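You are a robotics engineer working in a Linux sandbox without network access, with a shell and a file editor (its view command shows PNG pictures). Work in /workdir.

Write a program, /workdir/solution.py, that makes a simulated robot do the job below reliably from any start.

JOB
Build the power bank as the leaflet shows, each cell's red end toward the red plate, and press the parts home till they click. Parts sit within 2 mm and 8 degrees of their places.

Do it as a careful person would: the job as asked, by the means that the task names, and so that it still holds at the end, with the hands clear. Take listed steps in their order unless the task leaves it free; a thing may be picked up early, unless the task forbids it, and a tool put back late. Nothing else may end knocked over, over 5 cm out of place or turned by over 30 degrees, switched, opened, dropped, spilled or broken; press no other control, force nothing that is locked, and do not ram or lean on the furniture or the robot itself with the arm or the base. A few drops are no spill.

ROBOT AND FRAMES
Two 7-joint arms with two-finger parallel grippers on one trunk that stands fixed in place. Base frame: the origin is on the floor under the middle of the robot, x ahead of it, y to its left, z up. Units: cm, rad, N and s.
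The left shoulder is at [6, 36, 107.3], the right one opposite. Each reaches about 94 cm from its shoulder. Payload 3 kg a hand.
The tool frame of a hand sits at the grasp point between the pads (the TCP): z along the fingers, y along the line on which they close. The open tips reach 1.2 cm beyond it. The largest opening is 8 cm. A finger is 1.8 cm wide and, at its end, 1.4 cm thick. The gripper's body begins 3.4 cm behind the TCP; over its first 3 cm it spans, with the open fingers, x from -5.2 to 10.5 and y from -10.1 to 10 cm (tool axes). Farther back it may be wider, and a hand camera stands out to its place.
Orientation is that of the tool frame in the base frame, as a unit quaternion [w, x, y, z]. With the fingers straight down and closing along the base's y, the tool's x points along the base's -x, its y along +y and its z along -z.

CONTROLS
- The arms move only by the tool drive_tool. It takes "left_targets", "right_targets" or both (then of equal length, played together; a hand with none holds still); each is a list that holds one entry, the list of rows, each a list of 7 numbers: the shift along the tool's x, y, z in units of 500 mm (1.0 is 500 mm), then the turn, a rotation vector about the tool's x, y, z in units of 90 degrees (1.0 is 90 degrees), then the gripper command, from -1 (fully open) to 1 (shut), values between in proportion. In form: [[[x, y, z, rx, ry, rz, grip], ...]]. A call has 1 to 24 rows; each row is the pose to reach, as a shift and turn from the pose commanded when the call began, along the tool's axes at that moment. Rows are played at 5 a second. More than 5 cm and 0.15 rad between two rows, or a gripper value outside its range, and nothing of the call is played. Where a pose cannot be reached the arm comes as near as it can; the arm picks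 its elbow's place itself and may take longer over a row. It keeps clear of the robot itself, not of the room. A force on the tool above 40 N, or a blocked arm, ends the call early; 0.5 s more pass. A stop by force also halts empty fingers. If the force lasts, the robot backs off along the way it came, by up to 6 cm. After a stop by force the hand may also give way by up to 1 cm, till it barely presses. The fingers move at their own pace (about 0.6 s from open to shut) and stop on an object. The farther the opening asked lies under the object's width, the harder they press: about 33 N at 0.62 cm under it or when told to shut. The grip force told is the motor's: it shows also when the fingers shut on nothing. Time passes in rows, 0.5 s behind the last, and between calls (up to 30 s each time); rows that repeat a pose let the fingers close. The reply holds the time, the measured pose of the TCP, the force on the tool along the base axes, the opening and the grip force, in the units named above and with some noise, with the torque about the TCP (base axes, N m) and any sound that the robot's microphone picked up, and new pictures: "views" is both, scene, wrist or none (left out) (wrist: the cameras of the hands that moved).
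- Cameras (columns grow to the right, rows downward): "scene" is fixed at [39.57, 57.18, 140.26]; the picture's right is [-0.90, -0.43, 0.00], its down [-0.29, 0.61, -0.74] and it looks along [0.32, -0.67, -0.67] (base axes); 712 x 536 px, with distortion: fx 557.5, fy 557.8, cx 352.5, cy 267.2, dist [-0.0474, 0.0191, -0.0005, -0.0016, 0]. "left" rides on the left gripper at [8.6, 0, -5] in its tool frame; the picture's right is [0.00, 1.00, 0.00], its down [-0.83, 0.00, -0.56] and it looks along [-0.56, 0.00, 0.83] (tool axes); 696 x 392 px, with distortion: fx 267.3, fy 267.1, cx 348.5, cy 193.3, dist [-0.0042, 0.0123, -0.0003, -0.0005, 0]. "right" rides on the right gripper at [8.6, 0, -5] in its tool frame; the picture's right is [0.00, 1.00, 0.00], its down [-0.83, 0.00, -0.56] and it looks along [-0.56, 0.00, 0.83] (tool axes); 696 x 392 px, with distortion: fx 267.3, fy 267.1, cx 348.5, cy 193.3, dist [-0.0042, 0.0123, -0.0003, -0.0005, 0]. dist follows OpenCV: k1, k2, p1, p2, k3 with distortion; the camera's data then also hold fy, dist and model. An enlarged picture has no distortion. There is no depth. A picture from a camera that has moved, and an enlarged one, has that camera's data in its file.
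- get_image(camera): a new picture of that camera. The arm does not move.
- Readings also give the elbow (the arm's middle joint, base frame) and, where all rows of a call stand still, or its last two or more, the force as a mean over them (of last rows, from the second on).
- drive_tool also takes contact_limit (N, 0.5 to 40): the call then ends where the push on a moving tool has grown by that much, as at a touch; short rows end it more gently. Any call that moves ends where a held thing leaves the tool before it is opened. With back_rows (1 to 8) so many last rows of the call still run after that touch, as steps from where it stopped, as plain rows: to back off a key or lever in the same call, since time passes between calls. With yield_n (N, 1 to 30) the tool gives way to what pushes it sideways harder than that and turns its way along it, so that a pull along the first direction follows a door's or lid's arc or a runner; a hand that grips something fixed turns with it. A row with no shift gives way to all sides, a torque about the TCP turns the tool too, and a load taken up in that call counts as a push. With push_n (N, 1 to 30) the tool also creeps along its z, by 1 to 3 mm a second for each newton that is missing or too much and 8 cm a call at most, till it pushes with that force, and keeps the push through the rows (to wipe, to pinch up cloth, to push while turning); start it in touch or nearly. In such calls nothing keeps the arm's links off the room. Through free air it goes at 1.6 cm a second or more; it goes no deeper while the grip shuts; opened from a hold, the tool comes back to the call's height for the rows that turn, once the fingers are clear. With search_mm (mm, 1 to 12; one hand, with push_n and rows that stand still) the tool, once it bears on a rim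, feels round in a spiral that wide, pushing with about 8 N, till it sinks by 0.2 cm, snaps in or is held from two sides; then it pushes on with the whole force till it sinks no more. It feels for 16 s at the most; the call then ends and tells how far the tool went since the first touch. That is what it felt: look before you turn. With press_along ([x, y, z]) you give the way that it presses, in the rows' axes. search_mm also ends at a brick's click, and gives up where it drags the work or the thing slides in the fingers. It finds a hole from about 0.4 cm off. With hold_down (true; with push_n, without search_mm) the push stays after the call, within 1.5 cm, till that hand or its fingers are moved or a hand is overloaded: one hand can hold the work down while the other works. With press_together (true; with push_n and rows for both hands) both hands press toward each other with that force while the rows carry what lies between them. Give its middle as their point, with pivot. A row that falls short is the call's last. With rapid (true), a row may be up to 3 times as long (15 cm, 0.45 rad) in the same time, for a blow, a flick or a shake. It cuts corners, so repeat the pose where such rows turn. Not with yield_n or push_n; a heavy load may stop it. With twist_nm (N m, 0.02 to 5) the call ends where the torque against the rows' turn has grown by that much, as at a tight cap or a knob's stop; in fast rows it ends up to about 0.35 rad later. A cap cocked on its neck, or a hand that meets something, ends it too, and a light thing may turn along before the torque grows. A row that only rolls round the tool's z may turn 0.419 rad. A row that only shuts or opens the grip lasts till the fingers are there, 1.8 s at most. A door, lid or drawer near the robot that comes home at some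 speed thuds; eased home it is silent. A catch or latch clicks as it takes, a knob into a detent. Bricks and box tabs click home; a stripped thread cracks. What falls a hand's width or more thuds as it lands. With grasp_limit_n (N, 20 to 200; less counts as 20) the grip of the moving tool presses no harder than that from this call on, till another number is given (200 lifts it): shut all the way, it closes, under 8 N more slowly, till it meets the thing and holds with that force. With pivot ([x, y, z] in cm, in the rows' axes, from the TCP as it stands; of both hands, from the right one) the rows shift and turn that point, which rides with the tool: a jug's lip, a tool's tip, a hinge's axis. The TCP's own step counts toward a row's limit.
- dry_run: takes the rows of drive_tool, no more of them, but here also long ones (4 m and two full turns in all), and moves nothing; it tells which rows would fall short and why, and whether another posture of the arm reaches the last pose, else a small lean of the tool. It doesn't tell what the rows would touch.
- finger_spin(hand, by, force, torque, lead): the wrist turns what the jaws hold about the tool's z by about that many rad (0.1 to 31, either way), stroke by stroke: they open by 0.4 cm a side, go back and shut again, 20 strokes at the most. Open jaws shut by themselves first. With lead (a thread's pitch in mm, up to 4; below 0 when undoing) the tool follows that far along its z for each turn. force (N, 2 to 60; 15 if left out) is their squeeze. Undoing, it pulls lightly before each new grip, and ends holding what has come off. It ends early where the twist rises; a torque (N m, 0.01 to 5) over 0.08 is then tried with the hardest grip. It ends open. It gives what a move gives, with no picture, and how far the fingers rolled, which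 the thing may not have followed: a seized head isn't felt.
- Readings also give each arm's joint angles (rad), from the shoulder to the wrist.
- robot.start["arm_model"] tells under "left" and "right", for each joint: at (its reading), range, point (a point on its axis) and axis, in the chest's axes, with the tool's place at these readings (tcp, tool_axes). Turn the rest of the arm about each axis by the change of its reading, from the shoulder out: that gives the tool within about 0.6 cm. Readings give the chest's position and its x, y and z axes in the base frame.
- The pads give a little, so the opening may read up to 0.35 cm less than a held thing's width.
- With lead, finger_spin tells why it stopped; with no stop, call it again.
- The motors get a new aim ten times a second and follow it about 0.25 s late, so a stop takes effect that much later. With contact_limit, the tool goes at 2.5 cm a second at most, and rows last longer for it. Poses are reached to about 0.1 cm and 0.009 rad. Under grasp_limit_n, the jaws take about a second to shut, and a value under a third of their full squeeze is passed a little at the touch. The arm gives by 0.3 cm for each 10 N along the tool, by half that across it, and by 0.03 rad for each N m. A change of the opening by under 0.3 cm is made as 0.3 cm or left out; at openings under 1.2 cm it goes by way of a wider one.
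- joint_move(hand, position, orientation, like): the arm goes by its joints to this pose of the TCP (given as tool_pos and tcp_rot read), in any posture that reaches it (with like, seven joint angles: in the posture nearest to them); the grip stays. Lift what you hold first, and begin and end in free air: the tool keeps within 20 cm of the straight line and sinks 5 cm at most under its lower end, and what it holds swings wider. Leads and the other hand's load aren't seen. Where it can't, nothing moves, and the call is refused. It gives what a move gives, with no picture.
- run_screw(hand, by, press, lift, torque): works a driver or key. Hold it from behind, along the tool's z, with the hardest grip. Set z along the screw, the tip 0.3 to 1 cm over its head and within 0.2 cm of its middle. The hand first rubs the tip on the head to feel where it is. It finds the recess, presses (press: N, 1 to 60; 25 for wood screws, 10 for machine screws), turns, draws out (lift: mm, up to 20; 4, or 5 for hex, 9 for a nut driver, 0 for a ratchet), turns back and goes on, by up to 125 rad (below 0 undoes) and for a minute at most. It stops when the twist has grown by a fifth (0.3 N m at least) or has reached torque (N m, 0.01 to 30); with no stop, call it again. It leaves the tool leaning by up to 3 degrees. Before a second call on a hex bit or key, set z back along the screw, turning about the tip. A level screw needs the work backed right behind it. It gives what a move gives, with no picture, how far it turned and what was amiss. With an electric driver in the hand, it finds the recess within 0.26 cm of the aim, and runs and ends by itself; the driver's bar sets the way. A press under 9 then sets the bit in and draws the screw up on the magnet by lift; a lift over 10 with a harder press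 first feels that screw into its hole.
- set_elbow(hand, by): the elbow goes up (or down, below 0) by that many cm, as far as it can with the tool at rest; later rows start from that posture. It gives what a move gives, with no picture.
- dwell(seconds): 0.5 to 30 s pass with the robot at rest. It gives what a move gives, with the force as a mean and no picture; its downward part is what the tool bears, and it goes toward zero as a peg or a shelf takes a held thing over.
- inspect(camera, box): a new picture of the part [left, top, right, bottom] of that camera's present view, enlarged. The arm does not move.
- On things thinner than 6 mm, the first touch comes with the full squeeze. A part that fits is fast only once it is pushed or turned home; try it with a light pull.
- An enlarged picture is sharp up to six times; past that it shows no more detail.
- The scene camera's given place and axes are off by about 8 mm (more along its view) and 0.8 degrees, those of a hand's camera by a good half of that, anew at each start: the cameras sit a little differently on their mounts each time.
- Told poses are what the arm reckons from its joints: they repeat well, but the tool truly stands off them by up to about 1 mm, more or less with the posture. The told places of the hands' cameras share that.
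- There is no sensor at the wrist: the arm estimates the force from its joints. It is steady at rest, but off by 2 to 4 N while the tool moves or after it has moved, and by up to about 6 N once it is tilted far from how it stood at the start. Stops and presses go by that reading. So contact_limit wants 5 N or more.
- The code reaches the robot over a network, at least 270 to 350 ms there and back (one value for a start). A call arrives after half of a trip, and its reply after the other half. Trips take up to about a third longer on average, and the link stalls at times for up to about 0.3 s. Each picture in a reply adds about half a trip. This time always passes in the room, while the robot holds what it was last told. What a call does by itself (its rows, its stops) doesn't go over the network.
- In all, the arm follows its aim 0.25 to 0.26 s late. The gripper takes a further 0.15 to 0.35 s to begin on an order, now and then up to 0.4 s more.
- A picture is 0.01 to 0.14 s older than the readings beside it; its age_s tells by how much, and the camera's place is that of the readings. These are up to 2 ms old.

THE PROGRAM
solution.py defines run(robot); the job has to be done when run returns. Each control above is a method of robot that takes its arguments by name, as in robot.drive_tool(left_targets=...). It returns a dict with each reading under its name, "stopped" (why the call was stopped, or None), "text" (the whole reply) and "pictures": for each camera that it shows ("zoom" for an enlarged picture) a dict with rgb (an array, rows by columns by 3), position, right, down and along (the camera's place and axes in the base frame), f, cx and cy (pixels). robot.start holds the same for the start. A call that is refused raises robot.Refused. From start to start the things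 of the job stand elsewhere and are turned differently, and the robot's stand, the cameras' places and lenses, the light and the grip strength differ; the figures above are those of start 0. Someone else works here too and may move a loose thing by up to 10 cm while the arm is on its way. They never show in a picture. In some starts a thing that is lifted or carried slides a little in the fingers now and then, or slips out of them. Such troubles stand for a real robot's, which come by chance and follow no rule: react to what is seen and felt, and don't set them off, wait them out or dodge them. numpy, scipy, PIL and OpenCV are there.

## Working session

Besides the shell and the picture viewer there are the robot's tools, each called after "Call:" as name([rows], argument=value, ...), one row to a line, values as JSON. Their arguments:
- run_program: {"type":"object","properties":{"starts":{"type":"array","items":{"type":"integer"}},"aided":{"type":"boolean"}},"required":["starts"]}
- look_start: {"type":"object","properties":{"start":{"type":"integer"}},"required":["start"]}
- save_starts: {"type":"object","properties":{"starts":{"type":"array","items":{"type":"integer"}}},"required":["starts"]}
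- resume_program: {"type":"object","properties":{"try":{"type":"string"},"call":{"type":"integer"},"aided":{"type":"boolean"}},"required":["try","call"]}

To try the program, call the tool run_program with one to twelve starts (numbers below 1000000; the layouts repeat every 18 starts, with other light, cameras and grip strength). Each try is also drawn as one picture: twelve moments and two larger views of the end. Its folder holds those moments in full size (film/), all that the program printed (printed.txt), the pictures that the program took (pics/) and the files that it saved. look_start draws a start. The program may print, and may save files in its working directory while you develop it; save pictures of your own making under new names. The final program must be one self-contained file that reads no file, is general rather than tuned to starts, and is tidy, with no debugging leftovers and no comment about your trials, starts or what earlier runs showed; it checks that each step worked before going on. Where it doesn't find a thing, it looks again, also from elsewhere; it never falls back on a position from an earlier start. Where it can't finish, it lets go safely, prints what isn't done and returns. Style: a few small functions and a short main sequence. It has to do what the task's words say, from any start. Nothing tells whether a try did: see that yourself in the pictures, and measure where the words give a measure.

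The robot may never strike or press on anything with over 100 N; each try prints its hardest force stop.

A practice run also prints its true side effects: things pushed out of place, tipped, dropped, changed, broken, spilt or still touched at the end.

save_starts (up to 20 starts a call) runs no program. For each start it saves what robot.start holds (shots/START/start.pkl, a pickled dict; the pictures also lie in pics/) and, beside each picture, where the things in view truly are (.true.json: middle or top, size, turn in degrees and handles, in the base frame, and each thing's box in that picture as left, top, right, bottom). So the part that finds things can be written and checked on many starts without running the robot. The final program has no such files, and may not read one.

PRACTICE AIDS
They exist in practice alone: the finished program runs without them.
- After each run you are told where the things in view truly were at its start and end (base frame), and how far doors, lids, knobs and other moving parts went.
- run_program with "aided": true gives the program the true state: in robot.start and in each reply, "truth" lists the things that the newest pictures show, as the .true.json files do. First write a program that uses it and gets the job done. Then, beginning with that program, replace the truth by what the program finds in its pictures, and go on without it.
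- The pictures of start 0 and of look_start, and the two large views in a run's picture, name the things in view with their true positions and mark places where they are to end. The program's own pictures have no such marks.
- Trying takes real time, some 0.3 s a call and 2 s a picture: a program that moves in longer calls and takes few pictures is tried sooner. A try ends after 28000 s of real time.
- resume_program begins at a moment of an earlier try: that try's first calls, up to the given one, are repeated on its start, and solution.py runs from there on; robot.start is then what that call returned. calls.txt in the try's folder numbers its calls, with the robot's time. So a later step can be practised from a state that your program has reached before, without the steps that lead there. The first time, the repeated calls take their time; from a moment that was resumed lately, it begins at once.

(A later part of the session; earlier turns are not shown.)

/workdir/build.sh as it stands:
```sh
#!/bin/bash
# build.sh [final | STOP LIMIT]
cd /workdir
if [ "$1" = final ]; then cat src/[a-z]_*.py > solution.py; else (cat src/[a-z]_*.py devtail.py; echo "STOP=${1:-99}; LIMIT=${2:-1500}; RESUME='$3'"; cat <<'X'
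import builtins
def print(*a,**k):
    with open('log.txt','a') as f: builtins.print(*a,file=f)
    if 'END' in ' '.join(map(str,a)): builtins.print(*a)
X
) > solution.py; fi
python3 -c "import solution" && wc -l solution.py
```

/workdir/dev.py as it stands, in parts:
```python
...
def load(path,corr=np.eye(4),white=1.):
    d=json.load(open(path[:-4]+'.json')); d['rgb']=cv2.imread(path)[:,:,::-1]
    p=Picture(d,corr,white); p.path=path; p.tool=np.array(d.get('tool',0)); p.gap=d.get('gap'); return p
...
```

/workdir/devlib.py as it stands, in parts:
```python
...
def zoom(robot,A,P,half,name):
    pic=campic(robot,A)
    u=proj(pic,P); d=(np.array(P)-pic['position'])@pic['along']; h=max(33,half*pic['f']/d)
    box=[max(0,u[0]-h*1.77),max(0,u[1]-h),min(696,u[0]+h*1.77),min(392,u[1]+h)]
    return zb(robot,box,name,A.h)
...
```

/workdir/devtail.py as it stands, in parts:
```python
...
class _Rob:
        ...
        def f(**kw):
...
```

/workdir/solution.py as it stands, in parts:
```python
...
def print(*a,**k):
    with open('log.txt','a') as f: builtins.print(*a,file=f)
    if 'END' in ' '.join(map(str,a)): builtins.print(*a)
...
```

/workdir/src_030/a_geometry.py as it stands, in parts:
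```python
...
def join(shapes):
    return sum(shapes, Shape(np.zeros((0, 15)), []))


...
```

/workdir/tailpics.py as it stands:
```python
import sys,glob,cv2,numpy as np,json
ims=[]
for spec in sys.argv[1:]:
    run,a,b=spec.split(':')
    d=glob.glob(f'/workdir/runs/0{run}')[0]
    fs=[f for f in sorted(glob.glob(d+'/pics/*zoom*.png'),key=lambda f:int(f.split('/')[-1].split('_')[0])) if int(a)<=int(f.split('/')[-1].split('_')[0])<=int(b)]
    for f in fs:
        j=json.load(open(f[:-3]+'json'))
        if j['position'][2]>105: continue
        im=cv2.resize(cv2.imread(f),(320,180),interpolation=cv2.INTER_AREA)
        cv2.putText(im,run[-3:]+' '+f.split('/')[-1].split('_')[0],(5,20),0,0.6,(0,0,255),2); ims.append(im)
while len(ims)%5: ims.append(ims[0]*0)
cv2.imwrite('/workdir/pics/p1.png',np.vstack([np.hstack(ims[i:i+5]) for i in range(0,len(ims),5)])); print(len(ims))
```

```bash
cd /workdir && grep "plan \|PERT\|Trying\|snap\|END\|feel lower\|seated" runs/035_start146/log.txt | sed 's/^\[[0-9|]*\]//; s/  */ /g; s/0\././g; s/ goal=.*//; s/from \[[^]]*\] //; s/at \[[^]]*\] //; s/ p\[[^]]*\]//; s/ r=[^F]*F=/ F=/' | cut -c1-80
```

```text
 plan button right cost=7.4 w=1.2 g=[-. -. 1.14] pitch=[-. .] drop=.1
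 PERTURB [-.45 .15]
 feel lower #667 end [ .05 -.01 .02] F=[-.1 .9 -1. ] gap=1.07
 seated button s=.46 dw=[-.03 .03 -.26] r=[-3.1 2. -.1] 
 plan button right cost=5.9 w=1.2 g=[ . -. 1.07] pitch=[-3. .] drop=.1
 PERTURB [ .1 -.55]
 feel lower #690 end [-.01 .03 -.02] F=[-1.1 1.4 .1] gap=1.04
 plan button right cost=7.3 w=1.2 g=[ . -.15 1.11] pitch=[-3. 8.] drop=.1
 feel lower #715 end [. .01 .07] F=[-1.6 .5 2.2] gap=1.07
 seated button s=.97 dw=[-.01 . .09] r=[-1.4 -.7 -.3] 
 REPLY 727 None {'heard': 'snap'} []
 seated button s=.96 dw=[-.01 .01 .06] r=[-1.4 -.6 -.1] 
 plan window right cost=5.8 w=1.6 g=[-. -. 1.15] pitch=[-1. .] drop=.2
 PERTURB [-.1 .35]
 feel lower #753 end [-.01 -.06 .07] F=[-1.1 .8 -1.1] gap=1.48
 seated window s=.55 dw=[-.03 -.18 -. ] r=[ .7 -2.6 .4] 
 plan window right cost=6.2 w=1.6 g=[-. -. 1.15] pitch=[-. -.] drop=.1
 PERTURB [-.15 -.04]
 feel lower #790 end [.04 .04 .04] F=[-1.8 .8 -.1] gap=1.48
 seated window s=.45 dw=[-.06 .02 .04] r=[-13.2 -.9 3.4] 
 plan window right cost=5.0 w=1.6 g=[-. -. 1.08] pitch=[-1. -.] drop=.2
 PERTURB [-.4 -.3]
 feel lower #823 end [.03 .03 .02] F=[-1.5 1.8 .7] gap=1.48
 seated window s=.35 dw=[-.03 .04 -.23] r=[-.7 .6 -.1] 
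 plan window right cost=5.9 w=1.6 g=[-. -. 1.15] pitch=[-1. -.] drop=.1
 PERTURB [.55 .2 ]
 feel lower #852 end [ .03 .04 -.02] F=[-1.1 .8 1.5] gap=1.48
 seated window s=.39 dw=[-.03 -. -.12] r=[-.4 .6 .1] 
 plan window right cost=5.7 w=1.6 g=[-. -. 1.15] pitch=[-. -.] drop=.1
 feel lower #888 end [ . .06 -.01] F=[-1. .2 -.7] gap=1.48
 seated window s=.68 dw=[-.01 .02 .05] r=[-.8 -1.2 -.6] 
 REPLY 900 None {'heard': 'snap'} []
 seated window s=.73 dw=[-.03 -.01 .05] r=[-.3 -.6 -.5] 
 END fitted 17 MB 257
```

```bash
cd /workdir && cp -r src src_035 && ./build.sh final && cp solution.py final_036.py && md5sum solution.py && grep -c "_PERT\|dev instr" solution.py; ls runs/031_start152
```

```text
1611 solution.py
155daa2435be17beb76e88bf5419cb64  solution.py
0
calls.txt
film
film.png
pics
printed.txt
solution.py
```

Call:
run_program(starts=[160,161,162,163,164,165,166,167])

```text
start 160: the program ran to its end; ended at 2001 s after 886 calls; force stops 0; side effects: none; picture: runs/036_start160/film.png
truly, at the start (base frame, cm): power bank case middle [59.9, 6.6, 75.3], turned 18.0 degrees; minus plate middle [59.2, 23.9, 76.3], turned -88.0 degrees; plus plate middle [59.3, 19.7, 76.3], turned -88.0 degrees; minus plate middle [59.5, 15.5, 76.3], turned -88.0 degrees; cell cradle middle [39.5, 4.4, 75.4], turned 48.0 degrees; lithium cell middle [61.8, -2.1, 75.8], turned 6.0 degrees; lithium cell middle [60.0, -10.7, 75.8], turned -10.0 degrees; cell cradle middle [54.8, -4.8, 75.4], turned 5.0 degrees; lithium cell middle [36.7, -3.5, 75.8], turned -132.0 degrees; lithium cell middle [60.6, 33.5, 75.8], turned 160.0 degrees; control board middle [52.7, -21.8, 76.6], turned -85.0 degrees; cell clamp middle [46.1, -7.2, 75.5], turned -113.0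 degrees; cell clamp middle [46.3, 7.0, 75.5], turned 96.0 degrees; charge meter middle [73.6, -23.9, 75.6], turned -32.0 degrees; switch block middle [44.2, 8.2, 75.4], turned -128.0 degrees; power bank lid middle [38.4, -17.6, 75.8], turned -91.0 degrees
truly, at the end (base frame, cm): power bank case middle [59.7, 6.7, 75.3], turned 19.0 degrees; minus plate middle [64.5, 8.3, 76.1], turned -161.0 degrees; plus plate middle [58.0, 6.1, 76.1], turned -161.0 degrees; minus plate middle [51.5, 3.9, 76.1], turned -162.0 degrees; cell cradle middle [61.2, 7.2, 75.6], turned 19.0 degrees; lithium cell middle [55.1, 4.0, 76.2], turned 19.0 degrees; lithium cell middle [54.4, 6.0, 76.2], turned 19.0 degrees; cell cradle middle [54.8, 5.0, 75.6], turned 19.0 degrees; lithium cell middle [60.9, 8.3, 76.2], turned -161.0 degrees; lithium cell middle [61.5, 6.2, 76.2], turned -161.0 degrees; control board middle [66.5, 9.0, 75.7], turned 19.0 degrees; cell clamp middle [61.3, 7.2, 76.8], turned -161.0 degrees; cell clamp middle [54.8, 5.0, 76.8], turned 21.0 degrees; charge meter middle [65.7, 9.4, 76.4], turned -161.0 degrees; switch block middle [66.3, 7.6, 76.4], turned 19.0 degrees; power bank lid middle [59.7, 6.7, 76.6], turned 18.0 degrees
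Trying again: no lid was found
Trying again: no lid was found
Trying again: no lid was found
Trying again: no lid was found
Trying again: no lid was found
Trying again: no lid was found
Trying again: no lid was found
Trying again: no lid was found
Not done; still to be fitted: 1 x lid, 1 x button, 1 x window.

start 161: the program ran to its end; ended at 1832 s after 788 calls; force stops 0; side effects: none; picture: runs/036_start161/film.png
truly, at the start (base frame, cm): power bank case middle [68.5, 0.4, 74.3], turned -79.0 degrees; minus plate middle [76.5, 23.6, 75.3], turned -83.0 degrees; plus plate middle [77.0, 19.5, 75.3], turned -83.0 degrees; minus plate middle [77.5, 15.3, 75.3], turned -83.0 degrees; cell cradle middle [59.3, 3.1, 74.5], turned -84.0 degrees; lithium cell middle [49.5, 5.1, 74.8], turned 37.0 degrees; lithium cell middle [66.5, 35.3, 74.8], turned 76.0 degrees; cell cradle middle [79.3, 8.1, 74.5], turned 148.0 degrees; lithium cell middle [57.1, 29.5, 74.8], turned -48.0 degrees; lithium cell middle [85.2, 30.2, 74.8], turned 142.0 degrees; control board middle [70.0, -17.9, 75.6], turned -86.0 degrees; cell clamp middle [80.3, -2.1, 74.5], turned 15.0 degrees; cell clamp middle [75.8, -6.4, 74.5], turned 7.0 degrees; charge meter middle [54.4, -0.3, 74.6], turned 102.0 degrees; switch block middle [68.6, 5.5, 74.6], turned -8.0 degrees; power bank lid middle [55.5, -14.4, 74.8], turned -93.0 degrees
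truly, at the end (base frame, cm): power bank case middle [68.7, 0.1, 74.3], turned -79.0 degrees; minus plate middle [69.7, -4.9, 75.1], turned -79.0 degrees; plus plate middle [68.3, 1.8, 75.1], turned -79.0 degrees; minus plate middle [67.1, 8.5, 75.1], turned -79.0 degrees; cell cradle middle [67.7, 5.2, 74.7], turned -79.0 degrees; lithium cell middle [68.8, 5.4, 75.2], turned -79.0 degrees; lithium cell middle [68.0, -1.8, 75.2], turned 101.0 degrees; cell cradle middle [69.0, -1.6, 74.7], turned 101.0 degrees; lithium cell middle [66.7, 5.0, 75.2], turned -79.0 degrees; lithium cell middle [70.1, -1.4, 75.2], turned 101.0 degrees; control board middle [70.1, -7.0, 74.7], turned -79.0 degrees; cell clamp middle [69.0, -1.5, 75.8], turned 100.0 degrees; cell clamp middle [67.7, 5.2, 75.8], turned 103.0 degrees; charge meter middle [70.5, -6.2, 75.4], turned 100.0 degrees; switch block middle [68.7, -6.6, 75.4], turned -78.0 degrees; power bank lid middle [68.7, 0.1, 75.6], turned -79.0 degrees
Trying again: the left arm was stopped: stopped in row 5 (left hand): the held thing left the tool; the commanded pose is now the measured one
Trying again: no cell was found
The power bank is built.

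start 162: the program ran to its end; ended at 1805 s after 756 calls; force stops 0; side effects: none; picture: runs/036_start162/film.png
truly, at the start (base frame, cm): power bank case middle [68.9, -12.4, 74.6], turned -95.0 degrees; minus plate middle [79.4, 13.7, 75.6], turned -96.0 degrees; plus plate middle [78.9, 9.5, 75.6], turned -96.0 degrees; minus plate middle [78.4, 5.3, 75.6], turned -96.0 degrees; cell cradle middle [80.3, -15.5, 74.8], turned 29.0 degrees; lithium cell middle [60.9, 25.6, 75.1], turned -127.0 degrees; lithium cell middle [53.8, 2.7, 75.1], turned 166.0 degrees; cell cradle middle [60.3, -14.8, 74.8], turned -79.0 degrees; lithium cell middle [88.9, 11.7, 75.1], turned 21.0 degrees; lithium cell middle [62.3, -2.2, 75.1], turned 29.0 degrees; control board middle [68.5, -27.6, 75.9], turned -98.0 degrees; cell clamp middle [85.8, -5.2, 74.8], turned 86.0 degrees; cell clamp middle [79.5, -3.6, 74.8], turned -156.0 degrees; charge meter middle [84.3, -33.6, 75.1], turned -8.0 degrees; switch block middle [82.4, -37.2, 75.1], turned -114.0 degrees; power bank lid middle [50.5, -21.1, 75.1], turned -108.0 degrees
truly, at the end (base frame, cm): power bank case middle [69.1, -12.3, 74.6], turned -93.0 degrees; minus plate middle [68.8, -17.4, 75.4], turned -94.0 degrees; plus plate middle [69.2, -10.5, 75.4], turned -93.0 degrees; minus plate middle [69.6, -3.7, 75.4], turned -93.0 degrees; cell cradle middle [69.0, -14.0, 75.0], turned 87.0 degrees; lithium cell middle [70.5, -7.1, 75.5], turned -93.0 degrees; lithium cell middle [68.0, -13.9, 75.5], turned 87.0 degrees; cell cradle middle [69.4, -7.1, 75.0], turned -93.0 degrees; lithium cell middle [70.1, -14.0, 75.5], turned 87.0 degrees; lithium cell middle [68.3, -7.0, 75.5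], turned -93.0 degrees; control board middle [68.7, -19.5, 75.0], turned -93.0 degrees; cell clamp middle [69.4, -7.1, 76.1], turned -92.0 degrees; charge meter middle [69.3, -18.9, 75.7], turned 87.0 degrees; switch block middle [67.4, -18.8, 75.7], turned 86.0 degrees; power bank lid middle [69.1, -12.3, 76.0], turned -93.0 degrees; meter window middle [69.4, -18.9, 76.9], turned -94.0 degrees
The power bank is built.

start 163: the program ran to its end; ended at 2160 s after 868 calls; force stops 0; side effects: none; picture: runs/036_start163/film.png
truly, at the start (base frame, cm): power bank case middle [69.6, -3.8, 75.3], turned -92.0 degrees; minus plate middle [79.2, 20.3, 76.3], turned -96.0 degrees; plus plate middle [78.8, 16.2, 76.3], turned -96.0 degrees; minus plate middle [78.3, 12.0, 76.3], turned -96.0 degrees; cell cradle middle [60.8, -0.3, 75.4], turned -16.0 degrees; lithium cell middle [77.1, 0.7, 75.8], turned -78.0 degrees; lithium cell middle [80.7, 32.5, 75.8], turned -105.0 degrees; cell cradle middle [53.5, -0.7, 75.4], turned 177.0 degrees; lithium cell middle [56.3, 29.4, 75.8], turned 18.0 degrees; lithium cell middle [65.3, 28.8, 75.8], turned -99.0 degrees; control board middle [61.9, -19.0, 76.6], turned -93.0 degrees; cell clamp middle [84.9, 8.6, 75.5], turned 179.0 degrees; cell clamp middle [79.4, -10.9, 75.5], turned 14.0 degrees; charge meter middle [51.2, 6.5, 75.6], turned -176.0 degrees; switch block middle [62.0, -6.2, 75.4], turned 85.0 degrees; power bank lid middle [49.4, -17.8, 75.8], turned 89.0 degrees
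truly, at the end (base frame, cm): power bank case middle [69.2, -4.5, 75.3], turned -91.0 degrees; minus plate middle [69.0, -9.6, 76.1], turned -91.0 degrees; plus plate middle [69.2, -2.7, 76.1], turned -91.0 degrees; minus plate middle [69.4, 4.1, 76.1], turned -91.0 degrees; cell cradle middle [69.3, 0.7, 75.6], turned -92.0 degrees; lithium cell middle [68.0, -6.1, 76.2], turned 87.0 degrees; lithium cell middle [70.2, -6.1, 76.2], turned 88.0 degrees; cell cradle middle [69.1, -6.2, 75.6], turned -91.0 degrees; lithium cell middle [68.2, 0.8, 76.2], turned -91.0 degrees; lithium cell middle [70.4, 0.7, 76.2], turned -91.0 degrees; control board middle [69.0, -11.7, 75.7], turned -91.0 degrees; cell clamp middle [69.1, -6.1, 76.7], turned 88.0 degrees; cell clamp middle [69.3, 0.7, 76.7], turned 88.0 degrees; charge meter middle [69.6, -11.0, 76.4], turned 88.0 degrees; switch block middle [67.7, -11.0, 76.4], turned -91.0 degrees; power bank lid middle [69.2, -4.5, 76.6], turned -91.0 degrees
Trying again: the cell is not in the hand
The power bank is built.

start 164: the program ran to its end; ended at 1713 s after 715 calls; force stops 0; side effects: none; picture: runs/036_start164/film.png
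truly, at the start (base frame, cm): power bank case middle [59.7, -0.3, 73.6], turned 103.0 degrees; minus plate middle [68.5, 24.0, 74.5], turned -84.0 degrees; plus plate middle [68.9, 19.8, 74.5], turned -84.0 degrees; minus plate middle [69.3, 15.7, 74.5], turned -84.0 degrees; cell cradle middle [77.4, -3.0, 73.7], turned -75.0 degrees; lithium cell middle [49.3, 33.1, 74.1], turned 72.0 degrees; lithium cell middle [61.2, 31.9, 74.1], turned -41.0 degrees; cell cradle middle [51.5, 1.8, 73.7], turned 6.0 degrees; lithium cell middle [60.7, 24.6, 74.5], turned -25.0 degrees; lithium cell middle [47.9, 9.0, 74.3], turned 63.0 degrees; control board middle [60.1, -18.9, 74.8], turned -83.0 degrees; cell clamp middle [77.2, 7.6, 73.7], turned 21.0 degrees; cell clamp middle [70.4, -0.5, 73.7], turned -147.0 degrees; charge meter middle [67.5, -6.1, 73.8], turned 13.0 degrees; switch block middle [79.0, -23.6, 73.7], turned -165.0 degrees; power bank lid middle [49.4, -13.9, 74.1], turned -75.0 degrees
truly, at the end (base frame, cm): power bank case middle [60.2, -0.2, 73.6], turned 101.0 degrees; minus plate middle [59.3, 4.8, 74.3], turned -79.0 degrees; plus plate middle [60.5, -2.0, 74.3], turned 101.0 degrees; minus plate middle [61.8, -8.7, 74.3], turned 101.0 degrees; cell cradle middle [61.2, -5.3, 73.9], turned -79.0 degrees; lithium cell middle [62.3, -5.2, 74.4], turned 101.0 degrees; cell cradle middle [59.9, 1.4, 73.9], turned 101.0 degrees; lithium cell middle [60.2, -5.6, 74.4], turned 101.0 degrees; control board middle [58.8, 6.9, 73.9], turned 101.0 degrees; cell clamp middle [59.9, 1.4, 75.0], turned 103.0 degrees; cell clamp middle [61.2, -5.3, 75.0], turned -78.0 degrees; charge meter middle [58.4, 6.1, 74.6], turned 102.0 degrees; switch block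 middle [60.3, 6.4, 74.6], turned 101.0 degrees; power bank lid middle [60.2, -0.2, 74.9], turned 101.0 degrees; meter window middle [58.2, 6.1, 75.8], turned -80.0 degrees; button cap middle [60.4, 6.5, 75.9], turned -38.0 degrees
The power bank is built.

start 165: the program ran to its end; ended at 2015 s after 829 calls; force stops 1, the hardest at 76 N; side effects: none; picture: runs/036_start165/film.png
truly, at the start (base frame, cm): power bank case middle [55.4, 0.8, 75.4], turned -109.0 degrees; minus plate middle [64.7, 26.4, 76.3], turned -95.0 degrees; plus plate middle [64.4, 22.2, 76.3], turned -95.0 degrees; minus plate middle [64.0, 18.0, 76.3], turned -95.0 degrees; cell cradle middle [77.8, 27.2, 75.5], turned 158.0 degrees; lithium cell middle [42.6, 29.8, 76.3], turned 100.0 degrees; lithium cell middle [48.1, 14.6, 76.1], turned 75.0 degrees; cell cradle middle [45.4, 5.7, 75.5], turned 45.0 degrees; lithium cell middle [63.8, 33.5, 75.9], turned 25.0 degrees; lithium cell middle [68.0, 7.2, 75.9], turned 86.0 degrees; control board middle [48.1, -15.1, 76.6], turned -95.0 degrees; cell clamp middle [57.3, 35.8, 75.5], turned -6.0 degrees; cell clamp middle [64.6, -4.1, 75.5], turned -74.0 degrees; charge meter middle [63.7, -17.3, 76.0], turned 8.0 degrees; switch block middle [60.6, -23.6, 75.9], turned 178.0 degrees; power bank lid middle [39.4, -11.1, 75.9], turned -91.0 degrees
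truly, at the end (base frame, cm): power bank case middle [55.4, 0.8, 75.4], turned -108.0 degrees; minus plate middle [53.8, -4.0, 76.1], turned -108.0 degrees; plus plate middle [56.0, 2.5, 76.1], turned -108.0 degrees; minus plate middle [58.0, 9.0, 76.1], turned -108.0 degrees; cell cradle middle [56.9, 5.8, 75.7], turned 72.0 degrees; lithium cell middle [55.9, -1.0, 76.2], turned 73.0 degrees; cell cradle middle [54.9, -0.7, 75.7], turned 72.0 degrees; lithium cell middle [53.9, -0.3, 76.2], turned 72.0 degrees; lithium cell middle [58.0, 5.5, 76.2], turned -108.0 degrees; cell clamp middle [57.0, 5.8, 76.8], turned -107.0 degrees; cell clamp middle [54.9, -0.8, 76.8], turned 73.0 degrees; power bank lid middle [55.4, 0.8, 76.7], turned -108.0 degrees; meter window middle [54.1, -5.6, 77.7], turned 73.0 degrees; button cap middle [52.0, -5.0, 77.7], turned -2.0 degrees; cell board middle [53.9, 23.0, 75.5], turned -95.0 degrees
Trying again: the cell is not where it was
Trying again: the clamp is not in the hand
The power bank is built.

start 166: the program ran to its end; ended at 1176 s after 487 calls; force stops 0; side effects: none; picture: runs/036_start166/film.png
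truly, at the start (base frame, cm): power bank case middle [56.2, 4.3, 73.8], turned 3.0 degrees; minus plate middle [57.3, 22.3, 74.8], turned -86.0 degrees; plus plate middle [57.7, 18.1, 74.8], turned -86.0 degrees; minus plate middle [58.0, 13.9, 74.8], turned -86.0 degrees; cell cradle middle [52.7, -7.2, 74.0], turned -114.0 degrees; lithium cell middle [54.8, 32.5, 74.4], turned 94.0 degrees; cell cradle middle [43.7, -12.4, 74.0], turned -61.0 degrees; lithium cell middle [36.5, 12.6, 74.8], turned 3.0 degrees; lithium cell middle [52.0, 23.4, 74.8], turned -73.0 degrees; control board middle [48.4, -21.3, 75.1], turned -83.0 degrees; cell clamp middle [39.9, -5.1, 74.0], turned -24.0 degrees; cell clamp middle [59.6, -6.5, 74.0], turned 43.0 degrees; charge meter middle [64.6, -7.1, 74.1], turned 97.0 degrees; switch block middle [43.4, 3.7, 73.9], turned 84.0 degrees; power bank lid middle [36.8, -19.3, 74.4], turned -83.0 degrees; meter window middle [61.0, -18.9, 74.7], turned -83.0 degrees
truly, at the end (base frame, cm): power bank case middle [56.3, 4.4, 73.8], turned 3.0 degrees; minus plate middle [58.0, 20.1, 74.8], turned -73.0 degrees; plus plate middle [57.7, 18.1, 74.8], turned -86.0 degrees; minus plate middle [47.7, 4.1, 74.7], turned -177.0 degrees; cell cradle middle [51.1, 4.2, 74.2], turned -177.0 degrees; lithium cell middle [31.3, 20.1, 74.6], turned 43.0 degrees; lithium cell middle [54.8, 32.5, 74.4], turned 94.0 degrees; cell cradle middle [57.9, 4.5, 74.2], turned -177.0 degrees; lithium cell middle [36.5, 12.6, 74.8], turned 3.0 degrees; lithium cell middle [51.9, 23.4, 74.8], turned -74.0 degrees; control board middle [48.4, -21.3, 75.1], turned -83.0 degrees; cell clamp middle [39.9, -5.1, 74.0], turned -24.0 degrees; cell clamp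 middle [59.6, -6.5, 74.0], turned 43.0 degrees; charge meter middle [64.6, -7.1, 74.1], turned 97.0 degrees; switch block middle [43.4, 3.7, 73.9], turned 84.0 degrees; power bank lid middle [36.8, -19.3, 74.4], turned -83.0 degrees
Trying again: the cradle is not where it was
Trying again: the left arm was stopped: stopped in row 7 (left hand): the held thing left the tool; the commanded pose is now the measured one
Trying again: no minus plate was found
Trying again: no minus plate was found
Trying again: no minus plate was found
Trying again: no minus plate was found
Trying again: no minus plate was found
Trying again: no minus plate was found
Trying again: no minus plate was found
Not done; still to be fitted: 1 x minus plate, 1 x plus plate, 4 x cell, 2 x clamp, 1 x board, 1 x switch, 1 x meter, 1 x lid, 1 x button, 1 x window.

start 167: the program ran to its end; ended at 2291 s after 954 calls; force stops 0; side effects: none; picture: runs/036_start167/film.png
truly, at the start (base frame, cm): power bank case middle [62.3, 3.0, 75.0], turned -86.0 degrees; minus plate middle [68.0, 26.9, 75.9], turned -87.0 degrees; plus plate middle [68.2, 22.7, 75.9], turned -87.0 degrees; minus plate middle [68.5, 18.5, 75.9], turned -87.0 degrees; cell cradle middle [52.3, 3.4, 75.1], turned -35.0 degrees; lithium cell middle [72.6, 11.9, 75.5], turned 49.0 degrees; lithium cell middle [55.1, 17.2, 75.9], turned -32.0 degrees; cell cradle middle [54.7, -6.2, 75.1], turned -32.0 degrees; lithium cell middle [66.2, 37.1, 75.5], turned -53.0 degrees; lithium cell middle [48.4, 28.0, 75.9], turned 109.0 degrees; control board middle [60.5, -14.2, 76.2], turned -83.0 degrees; cell clamp middle [75.2, -4.7, 75.1], turned 105.0 degrees; cell clamp middle [69.7, 3.4, 75.1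], turned 49.0 degrees; charge meter middle [59.9, -8.5, 75.2], turned 78.0 degrees; switch block middle [76.1, 3.1, 75.1], turned -79.0 degrees; power bank lid middle [46.4, -16.0, 75.5], turned -87.0 degrees
truly, at the end (base frame, cm): power bank case middle [62.7, 3.4, 75.0], turned -86.0 degrees; minus plate middle [63.0, -1.7, 75.7], turned -86.0 degrees; plus plate middle [62.5, 5.1, 75.7], turned -86.0 degrees; minus plate middle [62.0, 12.0, 75.7], turned -86.0 degrees; cell cradle middle [62.8, 1.7, 75.3], turned -86.0 degrees; lithium cell middle [63.4, 8.6, 75.8], turned -85.0 degrees; lithium cell middle [63.8, 1.8, 75.8], turned 94.0 degrees; cell cradle middle [62.3, 8.5, 75.3], turned 94.0 degrees; lithium cell middle [61.7, 1.7, 75.8], turned 94.0 degrees; lithium cell middle [61.2, 8.5, 75.8], turned -85.0 degrees; control board middle [63.2, -3.9, 75.3], turned -86.0 degrees; cell clamp middle [62.8, 1.7, 76.4], turned 94.0 degrees; cell clamp middle [62.3, 8.6, 76.4], turned 96.0 degrees; charge meter middle [63.7, -3.1, 76.1], turned 94.0 degrees; switch block middle [61.8, -3.3, 76.1], turned 94.0 degrees; power bank lid middle [62.7, 3.4, 76.3], turned -86.0 degrees
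Trying again: the cradle is not where it was
Trying again: the clamp is not in its seat
The power bank is built.
```

```bash
cd /workdir
cat > lsp.py <<'EOF'
import sys,glob,json
d=glob.glob(f'/workdir/runs/0{sys.argv[1]}')[0]
n=lambda f:int(f.split('/')[-1].split('_')[0])
print(' '.join(str(n(f)) for f in sorted(glob.glob(d+'/pics/*zoom.json'),key=n) if json.load(open(f))['position'][2]<102 and int(sys.argv[2])<=n(f)<=int(sys.argv[3])))
EOF
python3 lsp.py 36_start160 620 960; python3 lsp.py 36_start166 230 560; python3 tailpics.py 36_start160:665:735
```

```text
621 623 635 637 642 649 653 664 666 676 678 682 685 687 694 697 704 706 717 719 721 723 750 752 779 781 783 785 811 813 816 818 844 847 849 851 877 879 881 883 910 912 914 916 944 946 948 950
230 232 234 237 274 276 278 280 283 285 314 316 320 322 325 327 353 356 361 363 365 367 395 397 401 403 405 407 436 438 441 443 446 448 477 479 481 483 486 488 518 523 526 529 534 536
15
```

View /workdir/pics/p1.png

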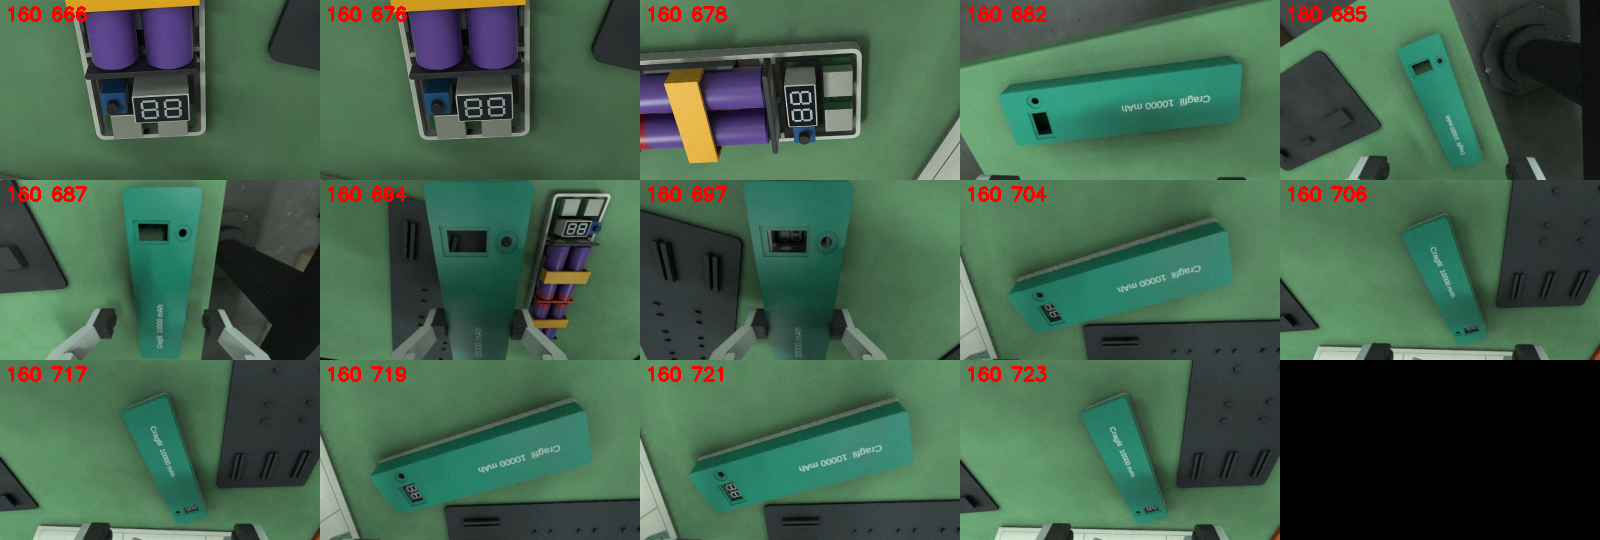

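```bash
cd /workdir && ls && wc -l src/*.py
```

```text
an.py
benches.pkl
build.sh
cal.pkl
collect.py
corr004.npy
cstat.py
dev.py
devlib.py
devtail.py
dims.py
e1.py
e2.py
e3.py
e4.py
e5.py
e6.py
e7.py
e8.py
e9.py
ed.py
ends.py
exp1.py
exp2.py
exp3.py
final_031.py
final_036.py
ik.py
lg.sh
log.txt
lsp.py
m0.py
m1.py
m2.py
m3.py
m4.py
models_dev.py
mont.py
old
pert.py
pics
prof
runs
shots
show.py
solution.py
src
src_028
src_029
src_030
src_035
st_w.py
start0
sur.pkl
sur.txt
t1.py
t2.py
t_cal.py
t_col.py
t_d1.py
t_d1b.py
t_d2.py
t_dep.py
t_ex.py
t_exa.py
t_far.py
t_g.py
t_h2.py
t_l6.py
t_m.py
t_plan.py
t_rel.py
t_s130.py
t_sc.py
t_sur.py
t_trk.py
t_v.py
t_w.py
t_win.py
t_z.py
t_z2.py
tailpics.py
truthall.py
truthall.txt
x006.npy
  219 src/a_geometry.py
  163 src/b_parts.py
  254 src/c_picture.py
  162 src/d_arm.py
  184 src/e_sight.py
  135 src/f_plan.py
  237 src/g_bench.py
  257 src/h_work.py
 1611 total
```

```bash
cd /workdir && cat src/h_work.py
```

```text
# ---------------------------------------------------------------- handling

def convincing(thing, least):
    """Whether a match in close pictures can be trusted; the glossy window often does not show its colour."""
    return thing.score > (0.55 * least if thing.kind is WINDOW else least)


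def examine(bench, thing):
    """Takes a close look at a candidate and corrects its pose; strikes it off if it is not there."""
    bench.tried.append(copy.copy(thing))
    pictures, kind = bench.look(thing), thing.kind
    foot, as_seen = thing.place * (1, 1, 0) + bench.level * Z, shift(*-thing.place) @ thing.pose
    best = identify(pictures, kind, thing.place, 1.0, [as_seen], bench.assembly())
    for height in dict.fromkeys((STANDS.get(kind, 0), 0.4, 0, 1.1, 2, 2.6)):
        for views in (pictures, pictures[::-1]):
            best = max(best, identify(views, kind, foot + height * Z, 2.0, known=bench.assembly()))
        if best.score > 0.65:
            break
    for _ in range(2):
        best = max(best, *(resting(pictures, kind, pose, 0.15) for pose in nearby(best.pose)))
    thing.pose, thing.score = right_way_round(pictures, best) if kind is METER else best.pose, best.score
    thing.pose = shift(z=max(bench.floor_under(thing) - thing.underside, 0)) @ thing.pose
    phantom = (shows_through(picture, thing, bench.assembly_shape(), bench.case.pose) for picture in pictures)
    if not convincing(thing, 0.55) or all(phantom):
        bench.candidates[kind].remove(thing)
    return thing in bench.candidates[kind]


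def next_thing(bench, kind, seat):
    """The part to take next: one of that kind, unless another lies in it or in the case."""
    for _ in range(3):
        things = [thing for thing in bench.loose() if thing.kind is kind]
        things = sorted(things, key=lambda thing: min(distance(thing.pose, bench.case.pose @ seat, 0), 6))[:1]
        strays = [other for under in [bench.case] + things for other in bench.loose()
                  if other.kind is not kind and other.kind.radius < under.kind.radius and under.spans(other.place)]
        for thing in (strays + things)[:1]:
            if examine(bench, thing):
                return thing
    raise Trouble(f"no {kind.name} was found")


def pick(bench, move):
    arm, thing = move.arm, move.thing
    arm.opening = min(move.width + 2.5, 8)
    bench.travel(arm, shift(z=2.5) @ thing.pose @ move.grasp)
    picture = arm.photo(around(thing.cloud, 1))
    for other in bench.others(thing):
        picture = picture.behind(other.kind.shape, other.pose)
    if picture.shows(thing.cloud[::5]).mean() > 0.5:
        pose = locate(picture, thing.kind.shape, thing.pose, KNOWN)
        if rate(picture, thing.kind.shape, pose) < 0.3:
            arm.shunned.append(arm.pose())
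            raise Trouble(f"the {thing.kind.name} is not where it was")
        thing.pose = pose
    arm.opening = move.width + PLAY
    tool = thing.pose @ move.grasp
    arm.move(shift(z=1.8) @ tool, rest=3)
    if all(arm.feel(tool, 0.3) > 0.2 + 0.1 * thing.flat for _ in range(2)):
        arm.shunned.append(tool)
        raise Trouble(f"something is in the way of the {thing.kind.name}")
    if thing.flat and (thing.place[2] < bench.level + 0.85 or bench.lid_under(thing)):
        arm.feel(shift(z=-0.6) @ tool, 0.1)  # a flat thing is taken with the fingertips on the surface
    else:
        arm.settle(tool, 0.09)
    move.grasp = inverse(thing.pose) @ arm.pose()
    arm.grip(0)
    check_hold(move)
    arm.rise(2, 0.6)


def check_hold(move):
    if abs(move.arm.read("finger_gap") - move.width + 0.1) > 0.3:
        raise Trouble(f"the {move.thing.kind.name} is not in the hand")


def sight_held(move):
    """Measures anew how the part sits in the hand; gives a picture in which it counts as a cover."""
    arm, kind = move.arm, move.thing.kind
    check_hold(move)
    held = Thing(kind, arm.pose() @ inverse(move.grasp))
    picture = arm.photo(np.vstack([around(held.cloud, 0.5), around(apply(move.goal, kind.cloud), 2)]))
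    starts = [shift(z=-slide) @ held.pose for slide in np.arange(0, 0.75 * kind.size[2] - 0.15, 0.13)]
    slips = [slip for k in (-2, -1, 1, 2) for slip in (turn(0.1 * k * Y), shift(0.18 * k))]
    starts += [arm.pose() @ slip @ inverse(move.grasp) for slip in slips]
    options = [match([picture], kind, start, IN_HAND, 0.2) for start in starts]
    if max(options).score < 0.2:
        options.append(identify([picture], kind, held.place, 1.0, [shift(*-held.place) @ held.pose]))
    priors = [1 - np.linalg.norm((each.place - held.place)[:2]) / 2 + 0.1 * (each is options[0]) for each in options]
    held = options[np.argmax([each.score * prior for each, prior in zip(options, priors)])]
    if edge_support(picture, kind.shape, held.pose) < 0.4:
        raise Trouble(f"the {kind.name} has slipped")
    if held.score > 0.75 * move.certainty:  # else the part is just hard to make out against the case
        move.grasp, move.certainty = inverse(held.pose) @ arm.pose(), held.score
    return picture.behind(kind.shape, arm.pose() @ inverse(move.grasp))


def insert(bench, move):
    """Lines the held part up over its seat by sight and lowers it in."""
    arm, seat = move.arm, inverse(bench.case.pose) @ move.goal
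    goal = Thing(move.thing.kind, move.goal)
    rim = max(point[2] for thing in bench.assembly() for point in thing.cloud[::3] if goal.spans(point, 0.2))
    entry = max(rim - goal.cloud[:, 2].min(), move.drop) + 0.25

    def tool_at(height, beside=0.0):
        return bench.case.pose @ shift(0, beside, height) @ seat @ move.grasp

    aside = 9 * (goal.kind is LID)  # the lid would hide the case from the camera
    for _ in range(5):
        try:
            lookouts = [tool_at(entry + 2.5, k * aside) for k in SIGNS]
            bench.travel(arm, min(lookouts, key=lambda tool: bench.effort(arm, tool)))
            bench.case.pose = bench.case_in(sight_held(move))
            arm.move(tool_at(entry + 2.5), rest=0)
            arm.move(tool_at(entry), 1.0, rest=4)
            picture = sight_held(move)
            if aside or distance(bench.case_in(picture) @ seat, bench.case.pose @ seat, 2) < 0.3:
                arm.settle(tool_at(entry))
                if arm.lower(tool_at(move.drop), 0.2 if goal.kind.clicks else 0.09) < 0.3:
                    return arm.settle(tool_at(move.drop), 0.05 if move.drop > 0.15 else 1)
        except CaseMoved:
            bench.look_for_case(next(other for other in bench.arms if other is not arm))
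    raise Trouble(f"the {goal.kind.name} does not go into its seat")


def release(move):
    move.arm.grip(move.width + PLAY)
    move.arm.rise(3)


def lay_down(bench, move, goal):
    bench.travel(move.arm, shift(z=1.5) @ goal @ move.grasp, rest=2)
    move.arm.lower(goal @ move.grasp)
    move.thing.pose = goal


def clearing_move(bench, thing):
    """A move that lays the thing on a free spot, or else one of its neighbours."""
    for other in sorted(bench.loose(), key=lambda each: distance(each.pose, thing.pose, 0))[:3]:
        if other is thing or other.spans(thing.place, thing.kind.radius + 4) and examine(bench, other):
            goals = set_downs(other.kind, bench.free_spots(other))
            if move := plan_move(bench.arms, other, goals, bench.obstacles(other), 0.3):
                return move
    raise Trouble(f"there is no room to take the {thing.kind.name}")


def seating_move(bench, thing, seat, may_drop):
    """A move straight into the seat, or None; where the fingers have no room there, they may let go a little higher."""
    goals, obstacles, drop = seatings(thing.kind, bench.case.pose @ seat), bench.obstacles(thing), thing.kind.drop
    move = plan_move(bench.arms, thing, goals, obstacles, drop)
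    return plan_move(bench.arms, thing, goals, obstacles, drop + 0.3) if may_drop and not move else move


def bring(bench, thing, kind, seat, may_drop):
    """Moves a part into the seat if it belongs there and one grasp can do that, else to a free spot; tells which."""
    direct = thing.kind is kind and seating_move(bench, thing, seat, may_drop)
    move = direct or clearing_move(bench, thing)
    pick(bench, move)
    try:
        if direct:
            insert(bench, move)
            thing.pose = bench.case.pose @ seat
        else:
            lay_down(bench, move, shift(z=move.drop + 0.05) @ move.goal)
            check_hold(move)
    except Trouble:
        if abs(move.arm.read("finger_gap") - move.width) < 0.4:
            lay_down(bench, move, move.thing.pose)
        raise
    finally:
        release(move)
    return bool(direct)


def misfit(thing, pose):
    return min(distance(thing.pose @ twin, pose, min(thing.kind.radius / 2, 2)) for twin in thing.kind.twins)


def offset_from(bench, kind, seat):
    """How far a part of that kind is from the seat, by two close pictures; infinite if they show none there."""
    pictures = []
    for picture in bench.look(Thing(kind, bench.case.pose @ seat)):
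        if kind is LID:  # too little of the case shows under it
            bench.case.pose = bench.case_in(picture, with_next=True)
        else:
            bench.case.pose = bench.case_in(picture.behind(kind.shape, bench.case.pose @ seat))
        pictures.append(picture.behind(bench.assembly_shape(), bench.case.pose))
        pictures[-1].pose = inverse(bench.case.pose) @ picture.pose
    seen = max(match(pictures, kind, pose, FREE, 0.2) for pose in nearby(seat))
    return misfit(seen, seat) if convincing(seen, 0.45) else np.inf


def press_home(bench, kind, seat):
    """Presses with the shut fingers on the part in the seat, if they meet it at about the right height."""
    top = bench.case.pose @ seat @ shift(z=kind.size[2] / 2 + 1.2)
    ways = [(arm, top @ turn(k * PI / 2 * Z) @ DOWN, k % 2 / 2) for arm in bench.arms for k in range(4)]
    costs = [bench.effort(arm, tool) + 0.05 * distance(arm.pose(), tool, 8) + cost for arm, tool, cost in ways]
    arm, tool, _ = ways[np.argmin(costs)]
    arm.opening = 0.0
    bench.travel(arm, shift(z=2) @ tool, rest=2)
    arm.settle(shift(z=2) @ tool, 0.1)
    arm.feel(shift(z=0.5) @ tool, 0.4)
    if abs(arm.feel(shift(z=-0.7) @ tool, 0.1) - 0.7) < 0.45:
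        arm.press(33 if kind.clicks else 25)
    arm.rise(3)


def secure(bench, kind, seat):
    """Presses the part in the seat home, if it lies well; tells whether it then sits in its place."""
    tolerance = {LID: 0.3, CLAMP: 0.13}.get(kind, 0.2)  # nothing guides a clamp, so it clicks in as it lies
    if kind.clicks and not bench.clicked() and offset_from(bench, kind, shift(z=0.08) @ seat) > tolerance:
        return False
    press_home(bench, kind, seat)
    return bench.clicked() >= kind.clicks and offset_from(bench, kind, seat) < (0.4 if kind.clicks else 0.2)


def fit_part(bench, kind, seat):
    """Brings a part of that kind into the seat and secures it there."""
    for attempt in range(8):
        thing = next_thing(bench, kind, seat)
        lies_there = thing.kind is kind and misfit(thing, bench.case.pose @ seat) < 0.3
        may_stay = lies_there and (attempt % 3 < 2 or bench.clicked())
        if (may_stay or bring(bench, thing, kind, seat, thing.flat or attempt > 1)) and secure(bench, kind, seat):
            return bench.note_fitted(thing, seat)
    raise Trouble(f"the {kind.name} is not in its seat")


def persist(bench, step, *arguments):
    """Does a step; after a trouble it lifts the hands, looks over the table again and tries anew."""
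    for attempt in range(8):
        try:
            if attempt and step is fit_part:
                bench.survey()
            return step(bench, *arguments)
        except (Trouble, bench.robot.Refused) as trouble:
            print(f"Trying again: {trouble}")
            for arm in bench.arms:
                arm.rise(max(bench.level + 8 - arm.pose()[2, 3], 0))
                arm.opening = 8.0
    raise Trouble("too many tries")


def run(robot):
    bench = Bench(robot)
    try:
        persist(bench, Bench.calibrate)
        persist(bench, Bench.survey)
        for kind, seat in ORDER:
            persist(bench, fit_part, kind, seat)
        print("The power bank is built.")
    except Trouble:
        left_over = [f"{bench.missing(kind)} x {kind.name}" for kind in STEPS if bench.missing(kind)]
        print(f"Not done; still to be fitted: {', '.join(left_over)}.")
    for arm in bench.arms:
        with contextlib.suppress(Trouble, robot.Refused):
            bench.park(arm)
```

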